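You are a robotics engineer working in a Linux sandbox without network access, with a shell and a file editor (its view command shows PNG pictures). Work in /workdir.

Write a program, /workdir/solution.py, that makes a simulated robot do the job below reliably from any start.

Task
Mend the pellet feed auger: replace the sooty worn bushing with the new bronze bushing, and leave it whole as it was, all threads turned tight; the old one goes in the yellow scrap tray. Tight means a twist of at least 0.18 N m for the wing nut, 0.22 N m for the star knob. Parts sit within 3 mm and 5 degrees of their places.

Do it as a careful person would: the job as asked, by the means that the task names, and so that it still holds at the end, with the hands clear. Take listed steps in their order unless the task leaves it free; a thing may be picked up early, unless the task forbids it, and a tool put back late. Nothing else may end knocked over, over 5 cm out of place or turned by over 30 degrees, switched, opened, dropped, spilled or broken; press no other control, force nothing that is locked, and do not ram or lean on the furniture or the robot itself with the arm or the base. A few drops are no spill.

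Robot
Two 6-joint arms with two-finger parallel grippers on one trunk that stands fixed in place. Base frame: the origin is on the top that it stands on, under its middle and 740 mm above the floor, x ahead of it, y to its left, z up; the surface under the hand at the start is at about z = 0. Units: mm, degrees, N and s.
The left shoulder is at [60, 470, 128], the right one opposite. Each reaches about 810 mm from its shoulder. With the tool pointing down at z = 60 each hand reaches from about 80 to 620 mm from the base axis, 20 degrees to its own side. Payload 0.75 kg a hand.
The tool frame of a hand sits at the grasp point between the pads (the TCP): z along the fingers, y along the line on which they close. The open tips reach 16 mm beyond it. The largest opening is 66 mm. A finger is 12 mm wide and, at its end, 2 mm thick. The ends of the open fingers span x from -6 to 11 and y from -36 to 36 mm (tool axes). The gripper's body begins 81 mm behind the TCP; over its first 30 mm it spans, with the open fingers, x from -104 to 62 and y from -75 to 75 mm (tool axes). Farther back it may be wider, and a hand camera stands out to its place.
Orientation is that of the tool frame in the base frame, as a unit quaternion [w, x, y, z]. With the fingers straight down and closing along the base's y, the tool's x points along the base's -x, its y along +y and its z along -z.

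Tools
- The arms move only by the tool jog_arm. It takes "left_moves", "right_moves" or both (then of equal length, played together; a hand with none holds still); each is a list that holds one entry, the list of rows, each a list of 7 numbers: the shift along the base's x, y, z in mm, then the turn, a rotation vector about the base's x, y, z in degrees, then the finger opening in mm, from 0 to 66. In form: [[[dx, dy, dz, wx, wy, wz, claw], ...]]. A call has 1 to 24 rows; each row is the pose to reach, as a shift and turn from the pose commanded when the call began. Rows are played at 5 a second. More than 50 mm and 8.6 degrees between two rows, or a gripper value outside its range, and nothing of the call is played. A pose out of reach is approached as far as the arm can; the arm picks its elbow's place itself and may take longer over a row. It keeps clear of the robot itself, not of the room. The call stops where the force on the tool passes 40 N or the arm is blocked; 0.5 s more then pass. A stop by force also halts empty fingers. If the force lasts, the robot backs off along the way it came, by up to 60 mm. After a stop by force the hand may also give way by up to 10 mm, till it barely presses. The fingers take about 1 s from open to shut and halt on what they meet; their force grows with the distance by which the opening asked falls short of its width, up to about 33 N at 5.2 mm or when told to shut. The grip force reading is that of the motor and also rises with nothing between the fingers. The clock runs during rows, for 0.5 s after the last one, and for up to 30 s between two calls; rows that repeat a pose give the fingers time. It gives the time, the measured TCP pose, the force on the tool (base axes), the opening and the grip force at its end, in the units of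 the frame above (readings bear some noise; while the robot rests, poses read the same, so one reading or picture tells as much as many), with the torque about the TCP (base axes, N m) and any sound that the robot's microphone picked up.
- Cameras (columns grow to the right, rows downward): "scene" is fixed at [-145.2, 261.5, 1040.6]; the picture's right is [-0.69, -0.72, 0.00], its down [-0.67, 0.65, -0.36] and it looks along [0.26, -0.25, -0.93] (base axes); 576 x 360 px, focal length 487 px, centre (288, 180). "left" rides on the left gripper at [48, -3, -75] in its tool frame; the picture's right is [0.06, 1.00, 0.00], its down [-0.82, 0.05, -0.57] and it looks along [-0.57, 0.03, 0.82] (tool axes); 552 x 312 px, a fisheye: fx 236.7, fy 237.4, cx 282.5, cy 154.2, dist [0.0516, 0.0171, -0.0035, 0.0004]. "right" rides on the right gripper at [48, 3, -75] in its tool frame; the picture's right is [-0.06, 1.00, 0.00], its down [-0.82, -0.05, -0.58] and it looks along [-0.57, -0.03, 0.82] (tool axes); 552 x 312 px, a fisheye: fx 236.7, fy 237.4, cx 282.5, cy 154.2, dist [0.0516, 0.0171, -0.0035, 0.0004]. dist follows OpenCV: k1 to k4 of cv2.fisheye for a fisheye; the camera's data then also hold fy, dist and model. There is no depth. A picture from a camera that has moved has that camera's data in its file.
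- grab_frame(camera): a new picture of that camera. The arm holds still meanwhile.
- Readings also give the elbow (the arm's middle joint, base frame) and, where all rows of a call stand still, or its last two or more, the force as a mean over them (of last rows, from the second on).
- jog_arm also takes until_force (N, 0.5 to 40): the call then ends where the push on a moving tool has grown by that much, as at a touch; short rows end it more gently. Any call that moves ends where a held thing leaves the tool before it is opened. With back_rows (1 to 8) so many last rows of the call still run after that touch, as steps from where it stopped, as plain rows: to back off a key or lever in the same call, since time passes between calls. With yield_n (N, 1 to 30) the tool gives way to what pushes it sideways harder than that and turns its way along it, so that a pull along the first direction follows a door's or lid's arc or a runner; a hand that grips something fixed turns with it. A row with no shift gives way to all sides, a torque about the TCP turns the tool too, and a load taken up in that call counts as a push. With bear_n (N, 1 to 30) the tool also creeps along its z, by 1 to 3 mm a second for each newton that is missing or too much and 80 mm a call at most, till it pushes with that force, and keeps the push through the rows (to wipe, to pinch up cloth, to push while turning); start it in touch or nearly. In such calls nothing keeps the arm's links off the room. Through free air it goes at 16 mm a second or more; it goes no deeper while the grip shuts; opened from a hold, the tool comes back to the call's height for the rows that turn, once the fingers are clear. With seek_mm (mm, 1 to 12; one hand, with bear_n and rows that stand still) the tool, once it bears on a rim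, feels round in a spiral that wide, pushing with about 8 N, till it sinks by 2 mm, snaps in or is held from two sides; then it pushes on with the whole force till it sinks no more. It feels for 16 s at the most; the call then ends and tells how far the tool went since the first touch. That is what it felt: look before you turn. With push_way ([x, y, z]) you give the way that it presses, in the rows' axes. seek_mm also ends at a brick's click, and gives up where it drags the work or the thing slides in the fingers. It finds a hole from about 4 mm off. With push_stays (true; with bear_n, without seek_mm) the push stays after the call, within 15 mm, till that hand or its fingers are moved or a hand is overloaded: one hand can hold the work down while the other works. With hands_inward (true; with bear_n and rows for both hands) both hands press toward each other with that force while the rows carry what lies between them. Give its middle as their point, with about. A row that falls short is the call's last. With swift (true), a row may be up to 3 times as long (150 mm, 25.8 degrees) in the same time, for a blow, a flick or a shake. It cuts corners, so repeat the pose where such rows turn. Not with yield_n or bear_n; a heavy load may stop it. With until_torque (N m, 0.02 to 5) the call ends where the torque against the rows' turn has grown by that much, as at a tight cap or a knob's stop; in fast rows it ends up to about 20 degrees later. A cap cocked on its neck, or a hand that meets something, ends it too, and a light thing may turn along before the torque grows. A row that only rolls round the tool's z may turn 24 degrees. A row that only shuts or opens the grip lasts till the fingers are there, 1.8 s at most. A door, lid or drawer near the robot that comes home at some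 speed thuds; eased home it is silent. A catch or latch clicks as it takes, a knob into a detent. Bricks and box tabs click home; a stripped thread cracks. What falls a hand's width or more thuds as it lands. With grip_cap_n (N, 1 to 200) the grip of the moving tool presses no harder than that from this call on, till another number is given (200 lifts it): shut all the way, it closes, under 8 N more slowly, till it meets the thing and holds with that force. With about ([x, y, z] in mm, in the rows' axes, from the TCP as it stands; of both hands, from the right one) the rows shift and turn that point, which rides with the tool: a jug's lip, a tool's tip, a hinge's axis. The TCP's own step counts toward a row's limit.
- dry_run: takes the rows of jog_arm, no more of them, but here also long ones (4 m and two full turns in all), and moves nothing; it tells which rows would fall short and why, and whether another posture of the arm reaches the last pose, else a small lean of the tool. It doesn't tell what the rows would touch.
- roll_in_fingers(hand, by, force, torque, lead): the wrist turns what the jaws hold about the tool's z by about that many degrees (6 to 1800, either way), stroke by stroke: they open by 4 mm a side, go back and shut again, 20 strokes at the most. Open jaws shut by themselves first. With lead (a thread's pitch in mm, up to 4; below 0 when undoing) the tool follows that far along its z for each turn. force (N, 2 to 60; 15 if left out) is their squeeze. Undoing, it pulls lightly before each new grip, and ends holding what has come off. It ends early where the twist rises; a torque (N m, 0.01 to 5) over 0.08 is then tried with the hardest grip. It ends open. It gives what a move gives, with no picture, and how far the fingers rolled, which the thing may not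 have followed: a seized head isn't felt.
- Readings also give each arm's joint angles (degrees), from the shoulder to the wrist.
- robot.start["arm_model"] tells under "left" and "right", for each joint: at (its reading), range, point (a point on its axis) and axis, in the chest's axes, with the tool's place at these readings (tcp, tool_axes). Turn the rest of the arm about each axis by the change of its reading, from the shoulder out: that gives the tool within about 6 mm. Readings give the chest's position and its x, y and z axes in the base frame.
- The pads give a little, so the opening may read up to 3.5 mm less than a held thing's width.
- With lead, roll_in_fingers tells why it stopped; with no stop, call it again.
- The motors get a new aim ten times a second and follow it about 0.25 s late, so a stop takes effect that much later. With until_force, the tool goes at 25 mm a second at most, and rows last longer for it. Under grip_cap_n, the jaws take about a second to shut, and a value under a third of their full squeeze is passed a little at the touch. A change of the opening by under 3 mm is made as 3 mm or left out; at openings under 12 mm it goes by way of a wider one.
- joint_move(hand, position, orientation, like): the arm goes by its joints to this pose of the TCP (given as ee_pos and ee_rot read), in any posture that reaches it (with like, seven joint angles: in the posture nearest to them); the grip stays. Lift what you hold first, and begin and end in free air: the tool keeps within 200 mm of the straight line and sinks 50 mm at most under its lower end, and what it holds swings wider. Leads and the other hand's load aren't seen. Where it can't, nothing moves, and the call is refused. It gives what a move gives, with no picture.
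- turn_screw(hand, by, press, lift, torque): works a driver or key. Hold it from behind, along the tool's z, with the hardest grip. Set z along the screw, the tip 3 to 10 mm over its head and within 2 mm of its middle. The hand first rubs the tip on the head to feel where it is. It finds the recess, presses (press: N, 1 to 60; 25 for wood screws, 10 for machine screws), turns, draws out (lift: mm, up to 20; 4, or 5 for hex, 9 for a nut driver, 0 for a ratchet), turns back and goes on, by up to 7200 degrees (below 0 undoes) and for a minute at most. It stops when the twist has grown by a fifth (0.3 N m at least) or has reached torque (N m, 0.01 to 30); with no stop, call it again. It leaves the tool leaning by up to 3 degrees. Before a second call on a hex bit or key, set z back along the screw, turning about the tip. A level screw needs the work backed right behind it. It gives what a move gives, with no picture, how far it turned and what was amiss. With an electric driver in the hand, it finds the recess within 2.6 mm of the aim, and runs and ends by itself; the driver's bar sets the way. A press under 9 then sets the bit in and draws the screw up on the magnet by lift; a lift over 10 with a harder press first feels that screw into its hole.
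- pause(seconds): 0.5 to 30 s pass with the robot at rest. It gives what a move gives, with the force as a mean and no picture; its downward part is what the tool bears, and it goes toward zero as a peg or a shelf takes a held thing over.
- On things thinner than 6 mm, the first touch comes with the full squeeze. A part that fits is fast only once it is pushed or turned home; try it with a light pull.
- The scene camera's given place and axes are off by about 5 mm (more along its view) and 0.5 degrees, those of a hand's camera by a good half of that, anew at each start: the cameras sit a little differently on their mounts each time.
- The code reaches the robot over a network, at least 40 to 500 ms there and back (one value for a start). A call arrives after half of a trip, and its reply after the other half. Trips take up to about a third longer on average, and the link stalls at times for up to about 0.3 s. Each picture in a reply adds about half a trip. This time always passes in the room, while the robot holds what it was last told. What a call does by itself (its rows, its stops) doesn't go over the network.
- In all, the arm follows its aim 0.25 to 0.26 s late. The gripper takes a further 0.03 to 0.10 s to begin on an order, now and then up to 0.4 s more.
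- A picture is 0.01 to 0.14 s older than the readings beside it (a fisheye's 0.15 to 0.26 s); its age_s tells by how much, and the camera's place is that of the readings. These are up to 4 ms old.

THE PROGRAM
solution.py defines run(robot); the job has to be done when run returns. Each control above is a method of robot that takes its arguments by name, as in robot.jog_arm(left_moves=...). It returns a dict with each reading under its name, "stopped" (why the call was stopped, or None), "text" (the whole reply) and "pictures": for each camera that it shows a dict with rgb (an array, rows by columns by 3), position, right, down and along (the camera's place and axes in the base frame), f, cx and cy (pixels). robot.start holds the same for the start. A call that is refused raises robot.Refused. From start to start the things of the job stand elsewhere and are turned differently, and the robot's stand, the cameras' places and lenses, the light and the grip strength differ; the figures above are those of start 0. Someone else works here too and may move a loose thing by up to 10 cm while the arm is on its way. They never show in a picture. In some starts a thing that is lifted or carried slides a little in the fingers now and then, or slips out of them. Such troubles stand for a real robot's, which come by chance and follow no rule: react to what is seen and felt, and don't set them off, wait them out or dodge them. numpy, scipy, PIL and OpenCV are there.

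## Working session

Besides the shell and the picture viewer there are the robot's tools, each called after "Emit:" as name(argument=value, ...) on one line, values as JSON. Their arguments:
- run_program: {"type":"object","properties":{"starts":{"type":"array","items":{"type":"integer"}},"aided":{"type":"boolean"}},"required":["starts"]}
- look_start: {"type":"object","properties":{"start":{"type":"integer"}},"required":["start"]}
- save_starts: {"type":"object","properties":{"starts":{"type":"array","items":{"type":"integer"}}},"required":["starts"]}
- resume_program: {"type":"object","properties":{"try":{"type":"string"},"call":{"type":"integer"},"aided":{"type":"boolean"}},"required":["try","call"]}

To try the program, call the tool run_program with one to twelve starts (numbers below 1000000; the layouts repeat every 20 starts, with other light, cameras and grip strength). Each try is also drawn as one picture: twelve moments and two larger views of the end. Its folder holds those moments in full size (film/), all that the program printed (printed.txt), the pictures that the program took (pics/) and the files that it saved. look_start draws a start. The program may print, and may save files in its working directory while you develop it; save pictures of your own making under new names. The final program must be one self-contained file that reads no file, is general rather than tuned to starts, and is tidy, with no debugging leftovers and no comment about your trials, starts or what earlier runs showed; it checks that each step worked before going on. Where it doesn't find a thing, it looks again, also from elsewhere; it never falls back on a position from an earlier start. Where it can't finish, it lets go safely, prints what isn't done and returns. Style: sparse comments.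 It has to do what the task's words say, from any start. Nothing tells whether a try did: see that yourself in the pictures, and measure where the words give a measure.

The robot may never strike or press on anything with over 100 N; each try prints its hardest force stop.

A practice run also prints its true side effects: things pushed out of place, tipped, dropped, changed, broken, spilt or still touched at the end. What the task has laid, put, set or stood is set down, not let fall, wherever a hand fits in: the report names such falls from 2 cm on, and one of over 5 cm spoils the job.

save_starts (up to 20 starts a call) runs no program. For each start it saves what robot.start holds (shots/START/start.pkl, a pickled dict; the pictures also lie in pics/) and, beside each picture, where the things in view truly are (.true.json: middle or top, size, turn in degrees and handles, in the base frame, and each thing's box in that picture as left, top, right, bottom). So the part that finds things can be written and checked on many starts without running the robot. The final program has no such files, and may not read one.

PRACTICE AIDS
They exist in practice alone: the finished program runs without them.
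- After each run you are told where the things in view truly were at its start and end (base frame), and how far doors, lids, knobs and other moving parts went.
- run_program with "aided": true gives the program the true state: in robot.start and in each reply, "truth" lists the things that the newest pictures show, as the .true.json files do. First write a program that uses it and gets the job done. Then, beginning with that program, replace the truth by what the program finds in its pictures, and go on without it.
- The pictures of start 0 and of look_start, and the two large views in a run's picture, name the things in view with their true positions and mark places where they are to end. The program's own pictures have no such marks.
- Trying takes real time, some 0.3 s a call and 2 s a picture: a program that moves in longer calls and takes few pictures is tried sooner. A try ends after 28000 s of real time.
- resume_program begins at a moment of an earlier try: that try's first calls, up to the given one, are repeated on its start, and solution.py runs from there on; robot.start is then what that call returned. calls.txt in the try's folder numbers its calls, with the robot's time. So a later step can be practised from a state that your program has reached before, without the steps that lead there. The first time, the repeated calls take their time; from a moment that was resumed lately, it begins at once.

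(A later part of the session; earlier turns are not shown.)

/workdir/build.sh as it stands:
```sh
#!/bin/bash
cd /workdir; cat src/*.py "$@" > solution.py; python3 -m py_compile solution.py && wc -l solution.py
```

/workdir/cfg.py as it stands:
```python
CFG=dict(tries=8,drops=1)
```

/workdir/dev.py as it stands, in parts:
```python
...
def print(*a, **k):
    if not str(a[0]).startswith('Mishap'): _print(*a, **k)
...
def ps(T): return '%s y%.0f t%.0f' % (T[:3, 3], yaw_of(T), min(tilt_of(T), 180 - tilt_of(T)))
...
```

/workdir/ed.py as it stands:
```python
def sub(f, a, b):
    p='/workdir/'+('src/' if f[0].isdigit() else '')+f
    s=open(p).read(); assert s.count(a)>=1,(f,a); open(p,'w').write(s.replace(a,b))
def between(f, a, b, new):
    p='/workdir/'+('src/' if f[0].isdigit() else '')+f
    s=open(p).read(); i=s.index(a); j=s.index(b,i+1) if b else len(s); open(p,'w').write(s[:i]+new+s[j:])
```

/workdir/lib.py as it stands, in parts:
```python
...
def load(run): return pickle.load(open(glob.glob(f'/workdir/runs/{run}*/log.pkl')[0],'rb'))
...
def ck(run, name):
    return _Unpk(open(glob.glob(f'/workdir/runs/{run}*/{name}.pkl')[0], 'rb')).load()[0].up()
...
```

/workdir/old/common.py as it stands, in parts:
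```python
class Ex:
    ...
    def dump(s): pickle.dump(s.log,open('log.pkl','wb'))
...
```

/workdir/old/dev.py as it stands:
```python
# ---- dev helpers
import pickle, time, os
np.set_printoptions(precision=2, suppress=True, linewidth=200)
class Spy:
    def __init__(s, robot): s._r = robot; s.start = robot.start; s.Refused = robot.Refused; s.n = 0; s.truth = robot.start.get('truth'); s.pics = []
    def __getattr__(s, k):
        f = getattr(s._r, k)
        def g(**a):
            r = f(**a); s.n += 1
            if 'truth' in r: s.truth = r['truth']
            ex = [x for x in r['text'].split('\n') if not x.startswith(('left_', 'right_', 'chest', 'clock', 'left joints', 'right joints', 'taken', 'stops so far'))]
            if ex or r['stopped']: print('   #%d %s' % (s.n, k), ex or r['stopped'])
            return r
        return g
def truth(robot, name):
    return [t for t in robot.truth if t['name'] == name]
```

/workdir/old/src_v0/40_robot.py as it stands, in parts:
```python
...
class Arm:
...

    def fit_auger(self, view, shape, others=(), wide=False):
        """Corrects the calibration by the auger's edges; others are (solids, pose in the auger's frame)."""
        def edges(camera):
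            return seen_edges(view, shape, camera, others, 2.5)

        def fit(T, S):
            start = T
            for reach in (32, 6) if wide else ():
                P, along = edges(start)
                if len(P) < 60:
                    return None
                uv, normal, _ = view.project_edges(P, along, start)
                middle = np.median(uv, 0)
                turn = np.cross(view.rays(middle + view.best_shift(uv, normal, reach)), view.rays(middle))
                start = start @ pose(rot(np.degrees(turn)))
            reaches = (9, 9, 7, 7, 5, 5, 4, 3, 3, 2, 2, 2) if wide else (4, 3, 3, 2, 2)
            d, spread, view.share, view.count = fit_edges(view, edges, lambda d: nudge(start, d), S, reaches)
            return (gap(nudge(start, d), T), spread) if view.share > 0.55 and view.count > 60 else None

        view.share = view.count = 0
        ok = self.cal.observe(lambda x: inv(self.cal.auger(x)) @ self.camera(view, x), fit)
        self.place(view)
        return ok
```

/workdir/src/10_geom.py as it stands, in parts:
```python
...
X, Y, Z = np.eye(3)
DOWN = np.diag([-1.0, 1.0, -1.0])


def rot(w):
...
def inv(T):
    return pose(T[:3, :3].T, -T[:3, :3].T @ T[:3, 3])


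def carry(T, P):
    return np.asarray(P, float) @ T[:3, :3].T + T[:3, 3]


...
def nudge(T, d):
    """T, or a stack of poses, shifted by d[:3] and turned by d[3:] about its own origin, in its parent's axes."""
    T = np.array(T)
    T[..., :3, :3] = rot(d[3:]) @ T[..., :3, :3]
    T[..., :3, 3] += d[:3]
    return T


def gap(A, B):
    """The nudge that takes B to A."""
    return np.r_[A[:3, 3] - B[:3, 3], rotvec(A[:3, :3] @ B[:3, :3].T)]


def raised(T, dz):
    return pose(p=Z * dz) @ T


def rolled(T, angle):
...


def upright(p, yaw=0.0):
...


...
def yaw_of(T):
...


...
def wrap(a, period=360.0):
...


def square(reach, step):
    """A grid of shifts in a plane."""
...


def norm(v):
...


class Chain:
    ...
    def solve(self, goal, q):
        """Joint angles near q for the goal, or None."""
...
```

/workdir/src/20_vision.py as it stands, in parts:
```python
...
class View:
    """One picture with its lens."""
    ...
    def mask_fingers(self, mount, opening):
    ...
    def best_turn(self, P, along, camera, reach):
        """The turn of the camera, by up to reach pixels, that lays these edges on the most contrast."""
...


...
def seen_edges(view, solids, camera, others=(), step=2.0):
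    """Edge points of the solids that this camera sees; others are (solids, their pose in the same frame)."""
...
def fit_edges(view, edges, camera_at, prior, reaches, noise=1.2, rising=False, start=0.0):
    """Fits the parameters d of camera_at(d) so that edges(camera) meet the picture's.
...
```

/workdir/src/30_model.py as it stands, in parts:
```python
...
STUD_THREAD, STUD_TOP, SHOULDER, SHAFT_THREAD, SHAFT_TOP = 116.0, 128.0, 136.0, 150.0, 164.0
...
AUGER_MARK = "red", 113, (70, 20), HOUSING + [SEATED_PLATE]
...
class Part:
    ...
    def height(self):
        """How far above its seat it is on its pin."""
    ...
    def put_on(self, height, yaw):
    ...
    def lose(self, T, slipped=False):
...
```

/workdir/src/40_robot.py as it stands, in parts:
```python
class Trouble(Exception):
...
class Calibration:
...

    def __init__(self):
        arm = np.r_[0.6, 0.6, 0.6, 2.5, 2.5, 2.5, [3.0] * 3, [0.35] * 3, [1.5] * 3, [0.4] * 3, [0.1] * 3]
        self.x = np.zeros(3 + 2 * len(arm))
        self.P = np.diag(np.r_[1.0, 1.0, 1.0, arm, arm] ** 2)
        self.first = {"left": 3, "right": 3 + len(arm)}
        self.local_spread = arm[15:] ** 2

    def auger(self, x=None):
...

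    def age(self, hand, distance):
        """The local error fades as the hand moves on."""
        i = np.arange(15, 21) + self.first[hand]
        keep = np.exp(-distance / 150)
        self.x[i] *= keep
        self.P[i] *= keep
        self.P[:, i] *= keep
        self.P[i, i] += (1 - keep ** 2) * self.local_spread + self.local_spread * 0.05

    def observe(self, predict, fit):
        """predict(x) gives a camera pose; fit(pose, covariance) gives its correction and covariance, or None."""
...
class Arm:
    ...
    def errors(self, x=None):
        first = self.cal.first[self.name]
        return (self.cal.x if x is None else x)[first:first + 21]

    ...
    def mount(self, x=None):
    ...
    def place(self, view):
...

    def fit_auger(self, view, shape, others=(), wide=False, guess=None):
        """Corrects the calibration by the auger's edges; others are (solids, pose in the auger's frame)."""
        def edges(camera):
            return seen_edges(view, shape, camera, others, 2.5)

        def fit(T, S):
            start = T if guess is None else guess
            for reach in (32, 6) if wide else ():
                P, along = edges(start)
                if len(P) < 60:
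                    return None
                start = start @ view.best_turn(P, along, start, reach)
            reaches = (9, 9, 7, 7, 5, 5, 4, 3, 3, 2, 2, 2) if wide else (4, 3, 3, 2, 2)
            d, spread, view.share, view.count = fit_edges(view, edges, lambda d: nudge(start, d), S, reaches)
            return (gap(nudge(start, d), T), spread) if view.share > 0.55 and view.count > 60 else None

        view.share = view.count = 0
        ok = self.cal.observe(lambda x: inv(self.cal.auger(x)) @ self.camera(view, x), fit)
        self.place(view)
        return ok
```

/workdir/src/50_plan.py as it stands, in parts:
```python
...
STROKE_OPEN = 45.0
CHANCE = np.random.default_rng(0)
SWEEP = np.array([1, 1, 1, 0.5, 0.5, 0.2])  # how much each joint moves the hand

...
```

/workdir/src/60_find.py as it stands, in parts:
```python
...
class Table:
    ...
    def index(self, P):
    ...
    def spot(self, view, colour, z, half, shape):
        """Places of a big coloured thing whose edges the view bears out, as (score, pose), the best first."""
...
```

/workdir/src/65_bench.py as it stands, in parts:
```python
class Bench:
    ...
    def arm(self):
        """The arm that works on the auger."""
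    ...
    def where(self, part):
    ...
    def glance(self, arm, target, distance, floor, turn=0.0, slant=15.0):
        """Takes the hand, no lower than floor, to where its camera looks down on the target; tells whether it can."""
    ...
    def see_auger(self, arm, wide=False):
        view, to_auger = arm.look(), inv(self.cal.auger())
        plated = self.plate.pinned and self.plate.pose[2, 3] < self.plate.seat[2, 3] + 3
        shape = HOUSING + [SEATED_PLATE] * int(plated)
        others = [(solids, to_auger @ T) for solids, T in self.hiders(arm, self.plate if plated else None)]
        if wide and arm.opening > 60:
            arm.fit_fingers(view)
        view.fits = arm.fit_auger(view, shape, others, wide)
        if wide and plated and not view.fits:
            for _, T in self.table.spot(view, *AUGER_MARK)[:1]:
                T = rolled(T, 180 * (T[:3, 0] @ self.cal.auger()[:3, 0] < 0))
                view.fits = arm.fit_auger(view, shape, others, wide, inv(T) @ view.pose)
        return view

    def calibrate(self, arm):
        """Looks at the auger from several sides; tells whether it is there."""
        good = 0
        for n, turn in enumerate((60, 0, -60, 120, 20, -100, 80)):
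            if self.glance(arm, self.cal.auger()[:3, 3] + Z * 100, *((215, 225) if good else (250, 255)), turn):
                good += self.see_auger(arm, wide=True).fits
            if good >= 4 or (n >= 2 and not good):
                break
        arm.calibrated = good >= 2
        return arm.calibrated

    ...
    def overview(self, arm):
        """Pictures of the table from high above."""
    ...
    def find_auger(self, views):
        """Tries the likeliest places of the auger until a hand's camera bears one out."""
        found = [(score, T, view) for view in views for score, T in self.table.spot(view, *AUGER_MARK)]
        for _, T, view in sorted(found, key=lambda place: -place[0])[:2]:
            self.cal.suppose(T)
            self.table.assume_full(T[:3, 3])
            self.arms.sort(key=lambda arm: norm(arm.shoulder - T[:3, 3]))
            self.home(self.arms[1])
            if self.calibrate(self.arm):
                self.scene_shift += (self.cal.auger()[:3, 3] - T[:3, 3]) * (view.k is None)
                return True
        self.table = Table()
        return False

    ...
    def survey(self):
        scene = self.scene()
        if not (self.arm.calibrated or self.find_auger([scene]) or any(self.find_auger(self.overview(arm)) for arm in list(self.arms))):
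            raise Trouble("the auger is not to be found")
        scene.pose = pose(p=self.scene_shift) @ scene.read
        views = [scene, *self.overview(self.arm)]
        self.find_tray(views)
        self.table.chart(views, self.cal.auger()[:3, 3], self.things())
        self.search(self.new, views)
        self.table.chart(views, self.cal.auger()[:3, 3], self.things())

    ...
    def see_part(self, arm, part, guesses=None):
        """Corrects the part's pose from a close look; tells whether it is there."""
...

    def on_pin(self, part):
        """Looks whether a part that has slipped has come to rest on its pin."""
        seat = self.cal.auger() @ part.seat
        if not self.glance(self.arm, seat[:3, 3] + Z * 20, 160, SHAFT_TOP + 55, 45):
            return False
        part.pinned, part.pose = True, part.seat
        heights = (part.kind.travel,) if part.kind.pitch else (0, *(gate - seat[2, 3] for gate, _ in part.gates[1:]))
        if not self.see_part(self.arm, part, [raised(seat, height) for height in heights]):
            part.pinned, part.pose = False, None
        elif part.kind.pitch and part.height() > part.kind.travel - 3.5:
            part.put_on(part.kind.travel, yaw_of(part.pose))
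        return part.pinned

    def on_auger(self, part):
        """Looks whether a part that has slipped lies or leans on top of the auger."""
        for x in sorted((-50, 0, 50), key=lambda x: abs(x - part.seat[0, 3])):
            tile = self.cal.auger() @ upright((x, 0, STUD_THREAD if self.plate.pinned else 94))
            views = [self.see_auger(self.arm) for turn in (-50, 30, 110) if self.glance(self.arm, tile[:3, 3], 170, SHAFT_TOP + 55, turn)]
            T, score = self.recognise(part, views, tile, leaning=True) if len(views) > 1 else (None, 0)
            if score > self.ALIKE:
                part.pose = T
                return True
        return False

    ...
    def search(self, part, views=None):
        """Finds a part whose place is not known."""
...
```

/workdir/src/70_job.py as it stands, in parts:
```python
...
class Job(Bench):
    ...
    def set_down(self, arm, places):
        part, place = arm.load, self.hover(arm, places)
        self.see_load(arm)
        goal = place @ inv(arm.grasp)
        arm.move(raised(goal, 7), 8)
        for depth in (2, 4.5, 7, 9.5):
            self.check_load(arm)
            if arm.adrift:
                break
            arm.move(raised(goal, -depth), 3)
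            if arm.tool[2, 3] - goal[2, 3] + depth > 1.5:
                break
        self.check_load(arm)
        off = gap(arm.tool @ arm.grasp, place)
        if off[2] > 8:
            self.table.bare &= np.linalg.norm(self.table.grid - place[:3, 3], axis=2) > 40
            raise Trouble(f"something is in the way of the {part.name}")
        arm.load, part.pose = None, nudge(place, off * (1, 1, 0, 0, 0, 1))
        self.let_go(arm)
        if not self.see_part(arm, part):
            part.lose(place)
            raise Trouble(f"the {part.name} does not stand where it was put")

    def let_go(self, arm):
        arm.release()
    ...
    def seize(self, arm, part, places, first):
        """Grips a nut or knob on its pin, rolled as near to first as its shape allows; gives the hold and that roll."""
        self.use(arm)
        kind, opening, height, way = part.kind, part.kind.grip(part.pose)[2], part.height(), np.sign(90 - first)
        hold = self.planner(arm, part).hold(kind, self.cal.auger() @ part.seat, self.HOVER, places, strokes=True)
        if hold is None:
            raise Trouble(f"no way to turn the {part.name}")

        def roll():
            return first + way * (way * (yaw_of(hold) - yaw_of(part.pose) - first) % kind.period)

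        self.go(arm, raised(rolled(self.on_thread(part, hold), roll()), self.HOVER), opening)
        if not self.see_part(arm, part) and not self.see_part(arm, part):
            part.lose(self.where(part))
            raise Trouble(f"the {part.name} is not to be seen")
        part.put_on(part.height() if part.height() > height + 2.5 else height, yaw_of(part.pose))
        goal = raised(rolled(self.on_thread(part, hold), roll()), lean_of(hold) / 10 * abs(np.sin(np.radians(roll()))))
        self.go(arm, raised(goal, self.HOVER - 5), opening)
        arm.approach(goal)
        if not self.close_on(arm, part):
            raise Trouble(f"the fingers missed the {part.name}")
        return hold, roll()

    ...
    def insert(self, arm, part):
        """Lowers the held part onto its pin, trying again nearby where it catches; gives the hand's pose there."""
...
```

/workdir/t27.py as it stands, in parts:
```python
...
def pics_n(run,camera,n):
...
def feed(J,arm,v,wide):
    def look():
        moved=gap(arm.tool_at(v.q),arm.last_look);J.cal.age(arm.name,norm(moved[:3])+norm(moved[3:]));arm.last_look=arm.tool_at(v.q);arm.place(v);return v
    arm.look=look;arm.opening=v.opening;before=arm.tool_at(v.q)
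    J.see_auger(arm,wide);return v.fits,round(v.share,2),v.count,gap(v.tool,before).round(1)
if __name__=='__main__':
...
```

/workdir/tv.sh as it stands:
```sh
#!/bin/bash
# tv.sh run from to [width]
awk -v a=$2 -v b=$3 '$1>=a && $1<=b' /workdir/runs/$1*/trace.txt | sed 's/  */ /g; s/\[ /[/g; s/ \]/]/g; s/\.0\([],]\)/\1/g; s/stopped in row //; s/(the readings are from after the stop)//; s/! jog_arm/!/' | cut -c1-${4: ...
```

```bash
cd /workdir; cat > a.py <<'EOF'
from ed import *
s=open('src/40_robot.py').read()
s=s[:s.index('    def fit_auger(self')]+'''    def fit_auger(self, view, shape, others=(), wide=False):
        """Corrects the calibration by the auger's edges; others are (solids, pose in the auger's frame)."""
        def edges(camera):
            return seen_edges(view, shape, camera, others, 2.5)

        def aimed(camera):
            for reach in (36, 6):
                P, along = edges(camera)
                camera = camera @ view.best_turn(P, along, camera, reach) if len(P) > 60 else camera
            return camera

        def fit(T, S):
            best, scatter = None, CHANCE.multivariate_normal(np.zeros(6), S, 15 * wide)
            reaches = (9, 7, 7, 5, 5, 4, 3, 3, 2, 2, 2) if wide else (4, 3, 3, 2, 2)
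            for start in (np.zeros(6), *scatter):
                start = gap(aimed(nudge(T, start)), T) if wide else start
                d, spread, share, count = fit_edges(view, edges, lambda d: nudge(T, d), S, reaches, start=start)
                if share > view.share and count > 60 and d @ np.linalg.solve(S, d) < 50:
                    best, view.share = (d, spread), share
                if view.share > 0.85:
                    break
            return best if view.share > (0.65 if wide else 0.55) else None

        view.share = 0
        ok = self.cal.observe(lambda x: inv(self.cal.auger(x)) @ self.camera(view, x), fit)
        self.place(view)
        return ok


'''
open('src/40_robot.py','w').write(s)
sub('50_plan.py','CHANCE = np.random.default_rng(0)\n','')
sub('10_geom.py','DOWN = np.diag([-1.0, 1.0, -1.0])\n','DOWN = np.diag([-1.0, 1.0, -1.0])\nCHANCE = np.random.default_rng(0)\n')
sub('65_bench.py','''        if wide and plated and not view.fits:
            for _, T in self.table.spot(view, *AUGER_MARK)[:1]:
                T = rolled(T, 180 * (T[:3, 0] @ self.cal.auger()[:3, 0] < 0))
                view.fits = arm.fit_auger(view, shape, others, wide, inv(T) @ view.pose)
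''','')
EOF
python3 a.py; sed -i 's/round(v.share,2),v.count,/round(v.share,2),999*(v.share>0),/' t27.py;  python3 t28.py 0 2 & python3 t28.py 1 2; wait; python3 t29.py
```

```text
51 rms [0.08 0.22 0.6 ] max [0.29 1.   1.27] fails 2 mean share 0.915 later 0.838 t 4.4
055_start208 [0.95, 0.97, 0.94, 0.96] [ 0.05  0.05 -1.27] [0.95, 0.96, 0.91, 0.84]
056_start219 [0.94, 0.92, 0.93, 0.93] [ 0.07  0.25 -1.13] [0.92, 0.96, 0.93]
058_start272 [-0.47, 0.86, 0.85, 0.8, 0.83] [-0.29  1.   -0.6 ] [0.9, 0.94, 0.91, 0.91, 0.7]
055_start203 [0.87, 0.92, 0.96, 0.96] [-0.06 -0.05 -0.98] [0.39, 0.9, 0.77, 0.8]
054_start199 [0.99, 0.96, 0.97, 0.97] [-0.03  0.26 -0.95] [0.98, 0.99, 0.91]
058_start263 [0.81, 0.91, 0.98, 0.94] [-0.02  0.01 -0.91] [0.4, 0.88, 0.82, 0.83]
054_start192 [-0.63, 0.96, 0.91, 0.94] [ 0.17 -0.52  0.61] [0.99, 0.93, 0.82, 0.97]
058_start272 [-0.47, 0.86, 0.85, 0.8, 0.83] [-0.29  1.   -0.6 ] [0.9, 0.94, 0.91, 0.91, 0.7]
055_start207 [0.69, 0.84, 0.92, 0.88] [ 0.02  0.21 -0.53] [0.47, 0.77, 0.71, 0.74, 0.88]
058_start264 [0.75, 0.83, 0.96, 0.88] [-0.01  0.13 -0.63] [0.21, 0.83, 0.77, 0.79]
058_start267 [0.75, 0.8, 0.94, 0.85] [-0.09  0.1  -0.85] [0.39, 0.78, 0.71, 0.77, 0.86]
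058_start273 [0.77, 0.86, 0.93, 0.89] [-0.   -0.   -0.68] [0.28, 0.85, 0.76, 0.98, 0.91]
```

```bash
cd /workdir; python3 - <<'EOF'
import sys;sys.path.insert(0,'.')
from ed import *
sub('40_robot.py',"if share > view.share and count > 60 and d @ np.linalg.solve(S, d) < 50:","if share > view.share and count > 60:")
EOF
cat > t30.py <<'EOF'
from t27 import *
import os
k,n=map(int,sys.argv[1:3]);out={}
for i,d in enumerate(sorted(glob.glob('runs/05[4-8]_*'))):
    run=d.split('/')[1]
    if i%n!=k or not os.path.exists(d+'/ck_1.pkl'): continue
    N=int(run.split('start')[1])%20
    true={**{j:(285,110) for j in (2,3,4,5,6,7,13,16,18)},**{j:(185,110) for j in (8,9,11,15,17,19)},0:(135,60),12:(135,60),1:(115,-110),10:(285,10),14:(235,60)}[N]
    tr=open(d+'/trace.txt').read();m=re.search(r'blobs new bushing \[([^\]]*)\]',tr);idx=[int(x) for x in m.group(1).split(',')][1:]
    L=load(run);name=L[idx[0]]['arm'];ps=pics_n(run,name,len([e for e in L[:idx[-1]+1] if e.get('arm')==name])+1)
    J=ck(run,'ck_0');arm=[a for a in J.arms if a.name==name][0]
    views=[View(p) for p in pics_n(run,'scene',2)]
    for p in [ps[0]]+ps[-len(idx):]:
        v=View(p);v.mask_fingers(arm.mount(),66);views.append(v)
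    out[run]=true,[[(float(s),T) for s,T in J.table.spot(v,*AUGER_MARK)] for v in views]
pickle.dump(out,open('/tmp/spot%d.pkl'%k,'wb'))
EOF
python3 t30.py 0 2 & python3 t30.py 1 2; wait; cat > t31.py <<'EOF'
from lib import *
R={}
for k in (0,1): R.update(pickle.load(open('/tmp/spot%d.pkl'%k,'rb')))
for run,(true,vs) in sorted(R.items()):
    def f(c):
        good=[s for s,T in c if norm(T[:2,3]-true)<45 and abs(wrap(yaw_of(T)-90,180))<20];bad=[s for s,T in c if not(norm(T[:2,3]-true)<45 and abs(wrap(yaw_of(T)-90,180))<20)]
        return '%2.0f/%-2.0f'%(100*max(good,default=0),100*max(bad,default=0))
    print(run[-3:],' '.join(map(f,vs)))
EOF
python3 t31.py
```

```text
190 39/10 42/10 37/8  29/29 33/10 31/14 19/5  50/18
191 45/10 45/10  0/4   0/4  31/26 13/33 36/22 37/10
192 37/12 36/12  0/6   9/6  29/23 35/11 25/8   0/8 
193 45/13 45/13 38/13 43/13 36/10 34/24 37/9   0/5 
194 37/11 38/11  0/11 11/8  24/8  24/17 20/13 46/15
195 34/13 33/13  0/6   0/5  35/28  0/32 33/9  33/13
196 43/15 43/15 36/5  13/11 28/8  30/15 36/11 35/18
197 45/9  46/10  0/5   0/15 40/31  0/36 36/9   0/0 
198 40/14 40/14 36/13 36/11 33/15 33/21  0/5  37/19
199 44/10 43/10  0/7   0/7  43/30  0/32 34/11  0/0 
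200 39/14 39/14  0/9  39/23 38/23 30/30 34/17 31/12
201 45/9  45/9   0/0   0/0  35/25 22/4  37/10  0/2 
202 42/9  46/10 34/5  23/11 23/16 23/14 23/6   0/0 
203 47/11 47/11 40/12 34/12 28/14 29/22 35/6   0/0 
204 44/8  43/8  38/11 35/14 45/13 34/20 16/12 35/18
205 44/13 45/12 33/13 41/12 32/13 31/21 36/4   0/0 
206 28/9  37/8  36/9  34/13 32/11 32/21  9/5  38/17
207 38/13 39/13 31/5  27/13 25/8  28/14 19/5  17/4 
208 47/8  46/8   0/8   0/8  40/26 27/39 36/10 26/13
209 44/9  43/8   0/5   0/6  38/30  0/30 33/10 29/12
220 45/12 44/12  0/7  37/19 39/20 31/30 28/13 36/13
221 41/11 41/11  0/0   0/0  34/29 21/5  33/9   0/0 
232 32/13 31/14  0/4   0/7  33/24 23/24 20/5   0/10
234 37/12 38/12 25/9   8/7  33/6  19/18 34/8  41/12
210 46/9  46/11 39/11 23/26 42/11 32/11 27/8   0/6 
211 23/9  28/10 14/18  0/4  31/24 17/35 33/13 31/10
212 36/10 35/9   0/3  30/12 24/23 28/10 18/7   0/6 
213 46/10 45/8  35/12 43/13 47/11 33/21 30/5  23/11
214 44/12 44/12 27/13  0/8  32/7  33/23 30/13 40/14
215 46/10 46/9   0/9   0/4  36/19  0/31 33/10 33/5 
216 37/13 41/12 37/7  31/10 29/8  32/20 33/6  36/14
217 37/13 38/13  0/16  0/20 41/33  0/32 36/11  0/0 
218 47/10 46/12 39/22 30/14 26/14 35/26 23/7  21/6 
219 10/4  21/19  0/4   0/6  38/28  0/37 36/10  0/0 
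240 41/11 41/12  0/9  43/25 42/25 20/32 35/13 30/12
241 49/9  49/11  0/0   0/0  34/29 18/4  33/11  0/2 
242 47/10 47/9  36/6  36/12 27/13 30/20 13/6   0/0 
243 44/9  44/9  35/13 33/13 33/14 29/25 32/9   0/0 
244 43/11 43/11  0/18 37/14 45/11 34/27  0/12 21/5 
245 40/12 40/12 30/9  42/12 40/9  33/21 36/6   0/0 
246 45/9  44/9  37/21 36/14 29/12 31/21  0/2  21/6 
247 43/16 47/9  22/7  14/16 20/10 16/19 17/5  35/20
248 44/8  43/8   0/7   0/11 35/27 16/33 34/9  30/11
249 45/10 46/10  0/7   0/5  35/28  0/37 33/13 31/10
252 37/12 36/11  0/5   0/29 26/24 32/25 22/7   0/9 
258 47/12 38/12 39/9  40/13 34/12 34/22 11/4  38/20
260 42/15 40/15  0/7   0/17 38/25 24/27 35/16 37/11
261 45/14 45/14  0/0   0/0  37/34 15/6  33/10  0/2 
262 44/12 44/12 36/6  34/16 47/9  34/18 24/7   0/0 
263 43/11 44/11 37/7  37/11 27/13 33/25 35/8   0/0 
264 39/7  39/9   0/15 38/10 42/10 32/21 24/8   0/0 
265 40/16 41/18 37/12 40/14 33/13 33/20 38/6   0/0 
266 42/14 41/13 38/8  35/9  33/15 31/20 13/5  37/18
267 43/10 44/10 30/10 28/15 31/10 29/16 11/3  34/19
268 45/9  44/9   0/11  0/13 39/30 24/31 26/8  32/12
269 42/9  42/9   0/4   0/11 36/27  0/27 37/12 33/12
270 45/11 46/10 35/9  28/27 33/11 30/13 12/0  43/16
271 24/10  0/10  0/8   0/18 38/23  0/35 22/19 31/14
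272 32/19 30/17  0/9   0/30  0/15 27/18 20/22 36/6 
273 47/9  46/9  32/7  39/9  33/10 31/22 38/6  20/5 
```

```bash
cd /workdir; cat > a.py <<'EOF'
from ed import *
between('40_robot.py','''    def __init__(self):
        arm = np.r_[0.6''','''    def age(self''','''    ARM = np.r_[0.6, 0.6, 0.6, 2.5, 2.5, 2.5, [3.0] * 3, [0.35] * 3, [1.5] * 3, [0.4] * 3, [0.1] * 3] ** 2
    FIRST = {"left": 3, "right": 3 + len(ARM)}

    def __init__(self):
        self.suppose(np.eye(4))

    def auger(self, x=None):
        x = self.x if x is None else x
        return upright((x[0], x[1], 0), x[2])

    def suppose(self, T):
        """Starts anew from a rough place of the auger."""
        self.x = np.r_[T[:2, 3], yaw_of(T), np.zeros(2 * len(self.ARM))]
        self.P = np.diag(np.r_[np.square([22, 22, 5]), self.ARM, self.ARM])

''')
sub('40_robot.py','self.first[hand]','self.FIRST[hand]')
sub('40_robot.py','self.cal.first[self.name]','self.cal.FIRST[self.name]')
sub('40_robot.py','(1 - keep ** 2) * self.local_spread + self.local_spread * 0.05','(1.05 - keep ** 2) * self.ARM[15:]')
f='65_bench.py'
sub(f,'*((215, 225) if good else (250, 255))','*((215, 225) if good else (275, 290))')
sub(f,'''self.table.spot(view, *AUGER_MARK)]
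        for _, T, view in sorted(found, key=lambda place: -place[0])[:2]:''','''self.table.spot(view, *AUGER_MARK) if score > 0.2]
        for _, T, view in sorted(found, key=lambda place: -place[0])[:3]:''')
sub(f,'''        if not (self.arm.calibrated or self.find_auger([scene]) or any(self.find_auger(self.overview(arm)) for arm in list(self.arms))):
''','''        if not (self.arm.calibrated or self.find_auger([scene, View(self.robot.start["pictures"]["scene"])])
                or any(self.find_auger(self.overview(arm)) for arm in list(self.arms))):
''')
between(f,'    def on_pin(self, part):','    def on_auger','''    def see_on_pin(self, part, heights):
        """Looks at a pinned part from the side, and from another if need be; tells whether it is at one of these heights."""
        seat = self.cal.auger() @ part.seat
        return any(self.glance(self.arm, seat[:3, 3] + Z * 20, 160, SHAFT_TOP + 55, turn)
                   and self.see_part(self.arm, part, [raised(self.cal.auger() @ part.seat, height) for height in heights])
                   for turn in (45, -35))

    def on_pin(self, part):
        """Looks whether a part that has slipped has come to rest on its pin."""
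        kind, part.pinned, part.pose = part.kind, True, part.seat
        try:
            seen = self.see_on_pin(part, (0, kind.travel) if kind.pitch else (0, *(gate - part.seat[2, 3] for gate, _ in part.gates[1:])))
        except Trouble:
            seen = False
        if not seen:
            part.pinned, part.pose = False, None
        elif kind.pitch:
            part.put_on(kind.travel if part.height() > kind.travel - 3.5 else part.height(), yaw_of(part.pose))
        return seen

''')
sub('70_job.py','if not self.see_part(arm, part) and not self.see_part(arm, part):','if not self.see_part(arm, part) and not self.see_on_pin(part, [height]):')
EOF
cat ed.py; python3 a.py; grep -n "view.count\|v.count" src/* dev.py | cut -c1-120
```

```text
def sub(f, a, b):
    p='/workdir/'+('src/' if f[0].isdigit() else '')+f
    s=open(p).read(); assert s.count(a)>=1,(f,a); open(p,'w').write(s.replace(a,b))
def between(f, a, b, new):
    p='/workdir/'+('src/' if f[0].isdigit() else '')+f
    s=open(p).read(); i=s.index(a); j=s.index(b,i+1) if b else len(s); open(p,'w').write(s[:i]+new+s[j:])
dev.py:49:hook(Arm, 'fit_auger', lambda s, r, pre, v, *a, **k: say('  pic', v.idx, 'auger', r, float(v.share), v.count, 
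```

```bash
cd /workdir; cat > a.py <<'EOF'
from ed import *
f='65_bench.py'
between(f,'    def see_on_pin(self, part, heights):','    def on_auger','''    def on_pin(self, part):
        """Looks from two sides whether a part that is lost is on its pin."""
        kind = part.kind
        heights = (0, kind.travel) if kind.pitch else (0, *(gate - part.seat[2, 3] for gate, _ in part.gates[1:]))
        for turn in (45, -35):
            if self.glance(self.arm, carry(self.cal.auger() @ part.seat, Z * 20), 160, SHAFT_TOP + 55, turn):
                part.pinned, part.pose = True, part.seat
                if self.see_part(self.arm, part, [raised(self.where(part), height) for height in heights]):
                    if kind.pitch:
                        part.put_on(kind.travel if part.height() > kind.travel - 3.5 else part.height(), yaw_of(part.pose))
                    return True
                part.pinned, part.pose = False, None
        return False

''')
sub('70_job.py','''        if not self.see_part(arm, part) and not self.see_on_pin(part, [height]):
            part.lose(self.where(part))
            raise Trouble(f"the {part.name} is not to be seen")
''','''        if not self.see_part(arm, part):
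            part.lose(self.where(part))
            if not self.on_pin(part):
                raise Trouble(f"the {part.name} is not to be seen")
''')
sub('dev.py',"float(v.share), v.count, ","float(v.share), ")
EOF
python3 a.py; ./tv.sh 058_start269 440 520 190 | grep -v "auger True" | head -90
```

```text
440 773s mv [180.9 52.8 160.8] y-60 t0 err [-1.4 -1. 1.7 -0.2 -0.2 0.] op 12.80 F [0.1 -1.4 3.7] tw -0.00
442 774s pic 50 held nut [-0.1 0. 19.2] y1 t0 T180 moved [-0.2 -0.1 0.2 0. 0. 0.1] n 5 share 0.84 [([185, 165, 126], -98, 0), ([183, 54, 151], -59, 0)]
443 775s mv [181. 53.1 152.1] y-60 t0 err [-1. -1. 0.9 -0.3 -0. 0.1] op 12.80 F [0.1 -2.2 3.7] tw 0.02
444 776s mv [181.1 54.8 150.4] y-60 t0 err [-0.9 0.7 -0.8 0.3 0.1 -0.] op 12.80 F [-1.5 5.6 -1.2] tw 0.02
445 777s mv [182. 55. 150.3] y-60 t0 err [0. 0.9 -1. 0.3 -0.1 -0.1] op 12.80 F [-0.5 -3. -1.7] tw -0.01
446 778s mv [182.9 53.1 145.9] y-60 t0 err [0.9 -1.1 4.2 -0.2 -0.3 0.1] op 12.80 F [0.7 -2.1 6.3] tw -0.03
446 778s gate MISS [-1.1 -1.] 0.70 next [0.3 0.3]
447 779s mv [183.1 52.8 150.7] y-59 t0 err [0.2 -0.3 -0.2 0.2 0.1 0.1] op 12.80 F [0.2 0.1 -6.4] tw -0.03
448 780s mv [182.6 53.9 152.7] y-59 t0 err [0.9 -0.5 1.5 -0.3 -0. 0.4] op 12.80 F [3. -13.1 1.6] tw -0.02
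449 780s mv [182.2 54.4 152.5] y-60 t0 err [0.5 -0. 1.3 -0.1 -0.2 0.1] op 12.80 F [-0.1 3.5 -0.4] tw 0.01
450 781s mv [181.9 54.2 152.4] y-60 t0 err [0.2 -0.2 1.2 -0.1 -0.2 0.1] op 12.80 F [1.2 -2.4 4.3] tw 0.02
451 783s mv [181.4 53.4 146.4] y-60 t1 err [0.4 -1.8 4.7 -0.5 -0.2 -0.] op 12.80 F [1.3 -4.9 13.7] tw -0.00
451 783s gate MISS [-0.9 0.5] 0.70 next [0.9 0.]
452 784s mv [181.8 52.9 150.] y-60 t1 err [0.4 -0.5 -1.4 -0.2 -0. -0.] op 12.80 F [1.2 -1. -7.] tw -0.04
454 785s pic 51 held nut [0.1 -0. 19.] y0 t0 T180 moved [0.2 -0. -0.3 -0.1 -0.1 -0.4] n 5 share 0.85 [([185, 165, 126], -98, 0), ([183, 53, 142], -59, 1)]
455 786s mv [182.4 54.1 151.] y-60 t0 err [0.2 -0.8 0. -0.3 0. -0.] op 12.80 F [-2.9 11. -2.9] tw -0.04
456 786s mv [182.5 54. 150.8] y-60 t0 err [0.3 -0.9 -0.2 -0.3 0.1 0.2] op 12.80 F [-2.6 11.4 -3.9] tw 0.01
457 787s mv [182.4 54.8 150.8] y-60 t0 err [0.2 -0.1 -0.2 0.1 -0.2 0.1] op 12.80 F [-3.1 10.2 -4.1] tw 0.02
458 789s mv [182.9 54.6 144.9] y-60 t0 err [1.3 -2. 3.4 -0.3 0. 0.1] op 12.80 F [3.3 -7.3 3.5] tw 0.02
458 789s gate MISS [0.5 -0.7] 0.70 next [0.9 0.9]
459 789s mv [182.8 54.4 149.5] y-60 t0 err [-0.1 -0.2 -0.4 -0. 0. -0.] op 12.80 F [0.7 -0.4 -6.4] tw 0.02
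460 790s mv [182.1 54.4 151.2] y-60 t0 err [0.8 -0.5 0.2 -0.5 -0. 0.1] op 12.80 F [1.3 -3.1 -5.4] tw -0.03
461 791s mv [181.6 55.4 151.5] y-60 t0 err [0.3 0.5 0.5 -0. 0.1 0.1] op 12.80 F [-2.7 10.7 -3.] tw -0.06
462 792s mv [181.9 54.3 151.1] y-60 t0 err [0.6 -0.6 0.1 -0. 0.1 0.1] op 12.80 F [-3.3 11.9 -3.6] tw -0.05
463 793s mv [180.2 55.4 146.4] y-60 t1 err [-0. -1.5 4.9 -0.6 -0.3 -0.1] op 12.80 F [3.1 -10.4 4.] tw -0.01
463 793s gate MISS [1.2 1.9] 0.70 next [1.2 0.3]
464 794s mv [180. 55.6 150.5] y-60 t1 err [-0.2 0.2 -0.9 -0. 0.2 -0.] op 12.80 F [-0.6 -0.3 -5.6] tw -0.04
466 795s pic 52 held nut [0.2 -0. 18.6] y0 t0 T180 moved [0.1 0. -0.3 -0.2 -0.1 -0.] n 5 share 0.85 [([185, 165, 126], -98, 0), ([182, 56, 142], -60, 1)]
467 796s mv [182.7 55.5 152.] y-60 t0 err [0.7 0.4 1.4 -0.2 0. -0.1] op 12.80 F [-4.2 10.5 -3.1] tw 0.02
468 797s mv [182.8 55.1 151.5] y-60 t0 err [0.8 0. 0.9 0. 0. 0.2] op 12.80 F [-2.7 12.6 -4.1] tw -0.02
469 798s mv [181.7 54.9 151.6] y-60 t0 err [-0.3 -0.2 1. 0.2 -0.2 -0.1] op 12.80 F [0.4 -0.8 1.4] tw 0.01
470 799s mv [181.5 55.1 146.3] y-60 t1 err [-0.1 -1.8 5.2 -0.9 0. -0.1] op 12.80 F [2.2 -11.1 7.1] tw 0.02
470 799s gate MISS [0.9 0.8] 0.70 next [2.1 -0.6]
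471 800s mv [181.9 54.6 150.4] y-60 t1 err [0.4 -0.5 -0.9 -0. 0. -0.] op 12.80 F [-0.5 -0.6 -6.1] tw -0.08
472 801s mv [182.9 56.2 151.3] y-60 t0 err [-0. 0.2 0.7 -0.3 -0.2 0.1] op 12.80 F [-3.4 10.3 -3.4] tw -0.02
473 802s mv [183.5 56.1 146.2] y-60 t1 err [0.6 -1.9 5.1 -0.8 -0.3 0.1] op 12.80 F [1.3 -5.3 14.3] tw 0.02
473 802s gate MISS [1.9 -1.3] 0.70 next [-0.9 2.1]
474 803s mv [184.7 55.5 150.4] y-60 t1 err [1.2 -0.6 -0.8 -0. 0. -0.] op 12.80 F [0.1 -1.1 -5.9] tw -0.01
476 804s pic 53 held nut [0.3 0. 18.4] y-0 t0 T180 moved [0.1 0.1 -0.2 -0. -0.1 -0.3] n 5 share 0.89 [([185, 165, 126], -98, 0), ([187, 56, 142], -59, 1)]
477 806s mv [181.4 53.3 150.6] y-60 t0 err [1.2 0.4 0.2 -0.1 -0.1 -0.] op 12.80 F [-1.9 10.4 -3.6] tw 0.00
478 806s mv [181. 52.8 150.5] y-60 t0 err [0.8 -0.1 0.1 -0. -0. -0.1] op 12.80 F [-3.4 11.6 -3.3] tw -0.01
479 807s mv [180.7 52.4 150.6] y-60 t0 err [0.5 -0.5 0.2 -0.1 -0.1 -0.1] op 12.80 F [0.8 -1.9 0.5] tw -0.04
480 809s mv [180. 53.3 146.3] y-60 t1 err [0.3 -1.7 5.4 -0.8 -0.2 0.1] op 12.80 F [4.4 -11.5 6.] tw 0.03
480 809s gate MISS [-0.7 2.2] 0.70 next [0. -2.4]
481 810s mv [179.8 54.3 150.2] y-60 t1 err [-0.2 1. -1.1 -0. 0. -0.] op 12.80 F [-0.6 0.5 -6.3] tw -0.04
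482 810s mv [185. 54. 150.4] y-60 t0 err [0.3 0.2 0. -0.2 -0.2 0.1] op 12.80 F [-3. 12.4 -4.] tw 0.00
483 812s mv [184.9 54. 146.3] y-60 t1 err [0.6 -1.8 5.4 -1. -0.3 -0.1] op 12.80 F [1.3 -6.1 14.2] tw -0.01
483 812s gate MISS [-0.1 -2.7] 0.70 next [-2.4 0.3]
484 812s mv [184.9 54.4 150.3] y-60 t1 err [-0. 0.4 -1. 0.3 -0. -0.] op 12.80 F [-0.3 0.7 -6.2] tw -0.01
486 814s pic 54 held nut [0.3 0. 18.5] y0 t0 T180 moved [-0. 0. 0.1 -0.1 -0. 0.1] n 5 share 0.85 [([185, 165, 126], -98, 0), ([186, 55, 142], -60, 1)]
487 815s mv [180.4 51. 150.7] y-60 t0 err [-1.5 -0.4 0.2 -0.1 -0. -0.1] op 12.80 F [-3.4 11.4 -3.9] tw -0.03
488 815s mv [181.8 51.4 150.7] y-60 t0 err [-0.1 -0. 0.2 0.2 -0. -0.] op 12.80 F [-2.2 7.3 -2.4] tw 0.01
489 817s mv [181.8 52.2 146.4] y-60 t1 err [0.4 -1.2 5.4 -1. -0.3 0.1] op 12.80 F [3.3 -12.6 6.8] tw -0.00
489 817s gate MISS [-1.9 0.4] 0.70 next [2.4 0.3]
490 818s mv [181.7 52.6 149.2] y-60 t1 err [-0.1 0.4 -2.2 -0. 0. 0.1] op 12.80 F [-0.7 -0.7 -5.6] tw -0.05
491 818s mv [181.9 56.3 149.7] y-60 t0 err [-0.1 0.1 -0.8 0. -0.1 0.1] op 12.80 F [-1. 0.2 -5.] tw 0.02
492 820s mv [182.6 56.3 146.5] y-60 t1 err [1.1 -1.6 5.5 -1. -0.3 0.1] op 12.80 F [3. -11.3 7.2] tw 0.01
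492 820s gate MISS [2.2 -0.4] 0.70 next [-2.4 -1.5]
493 820s mv [182.6 56.8 149.2] y-60 t1 err [-0. 0.5 -2.3 0.2 0. -0.] op 12.80 F [-0.4 -0.5 -6.4] tw -0.01
495 822s pic 55 held nut [0.4 0.1 18.4] y0 t0 T180 moved [0.1 0. -0.1 -0.1 -0.1 0.1] n 5 share 0.87 [([185, 165, 126], -98, 0), ([184, 57, 141], -59, 1)]
496 823s mv [184.5 51.9 150.5] y-60 t1 err [0.7 0.5 0.1 -0.2 0.3 -0.] op 12.80 F [-4.8 11.3 -3.8] tw 0.01
497 824s mv [183.5 51.4 150.3] y-60 t1 err [-0.3 0. -0.1 -0.2 0.3 -0.] op 12.80 F [-3.3 10.1 -3.5] tw -0.03
498 825s mv [183.4 50.7 146.2] y-60 t1 err [0.6 -2.6 5.3 -0.6 -0.3 0.1] op 12.80 F [2.2 -6.2 13.9] tw 0.06
498 825s gate MISS [-3.2 -1.1] 0.70 next [2.7 1.2]
499 826s mv [183.5 50. 151.5] y-60 t0 err [0.2 -0.7 0.3 0. -0.2 0.1] op 12.80 F [0.9 -0.9 -6.1] tw 0.06
500 827s mv [180. 55.1 150.7] y-60 t1 err [-1.1 -1.3 0.3 -0.1 0.1 -0.4] op 12.80 F [3.7 -13.8 1.6] tw -0.00
501 827s mv [182.2 56.2 150.9] y-59 t0 err [1.1 -0.2 0.5 -0.2 -0.2 0.3] op 12.80 F [3.6 -13.7 1.5] tw -0.01
502 828s mv [181.1 57.1 150.5] y-60 t1 err [0. 0.6 0.1 -0.2 0.3 -0.] op 12.80 F [1.1 -2.4 -0.2] tw -0.04
503 830s mv [179.9 57.1 146.5] y-60 t1 err [-0.5 -1.8 5.6 -0.6 -0.3 0.1] op 12.80 F [2.1 -6.8 11.5] tw 0.05
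503 830s gate MISS [3.2 2.4] 0.70 next [-1.8 -2.4]
504 830s mv [179.1 58.9 148.7] y-60 t0 err [-0.8 1.8 -2.8 0.3 0.1 -0.] op 12.80 F [0.1 0.5 -6.7] tw 0.01
506 832s pic 56 held nut [0.3 0. 18.5] y0 t0 T180 moved [-0.1 -0. 0.1 -0. 0. 0.] n 5 share 0.84 [([185, 165, 126], -98, 0), ([181, 60, 141], -59, 0)]
506 832s MISHAP 10 the second wing nut does not go on
507 833s mv [179.1 58.8 167.7] y-60 t0 err [-0. 0.5 -2.5 -0. 0. -0.] op 12.80 F [0.2 0.4 -6.1] tw 0.01
508 834s mv [178.8 59.4 204.6] y-60 t0 err [-0.3 0.7 -3.2 0. 0. -0.1] op 12.80 F [0. -0.9 -5.7] tw 0.03
509 836s mv [301.9 238.6 213.7] y-59 t0 err [1.2 -0.6 -0. -0.1 -0.3 0.2] op 12.80 F [7.2 -7.5 2.8] tw 0.04
510 838s mv [300.4 239. 54.8] y-60 t0 err [0. -0.6 1.3 -0.1 -0.1 0.2] op 12.80 F [1.4 -1.3 4.] tw 0.01
512 839s pic 57 held nut [0.3 0.1 18.6] y0 t0 T180 moved [0. 0. 0.1 0.2 0.1 0.] n 5 share 0.91 [([185, 165, 126], -98, 0), ([301, 241, 45], -59, 0)]
513 841s mv [300. 239.5 28.4] y-60 t0 err [-0.1 -0.2 2.8 -0.2 -0.1 0.1] op 12.80 F [1.6 -2.3 4.7] tw 0.04
514 842s mv [301.4 240.2 18.5] y-60 t0 err [1.3 0.5 1.9 0.1 -0.3 -0.1] op 12.80 F [0.2 1. 9.7] tw 0.09
515 844s mv [301.3 240. 18.5] y-60 t0 err [-0.1 -0.2 0. -0.1 0.1 -0.] op 26.70 F [-0.4 0.6 -0.8] tw -0.04
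516 845s mv [301. 240.2 51.3] y-60 t0 err [-0.3 0.2 -2.2 0.2 0.2 -0.1] op 26.70 F [-1.4 1.1 -6.7] tw -0.01
518 846s pic 58 part nut [301.1 240.1 0.3] y-61 t0 T0 moved [-0.3 -0.5 0.3 0. 0. 74.6] n 24 share 0.94 [([185, 165, 126], -98, 0), ([302, 242, 10], -60, 0)]
519 849s mv [301.3 239.9 53.1] y-61 t0 err [0.1 -0.1 -1.8 0.2 0.1 -0.1] op 32.80 F [1.2 -1.8 -7.6] tw -0.02
```

```bash
cd /workdir; echo "CFG=dict(tries=8,drops=2)" > cfg.py; ./build.sh dev.py; python3 -c "import solution"; python3 plansim.py 81 2>&1 | tail -3 | cut -c1-250
```

```text
2250 solution.py
81 28s 166/12>200,-260; -44/-18>280,-320; 136/12>260,-200; -179/18>340,-240; -89/-30c-6a0>360,-380; 16/-42>109,170; 90/-18; -120/-30c-6a0; 30/18; 60/12; 45/-18; 150/12;
```

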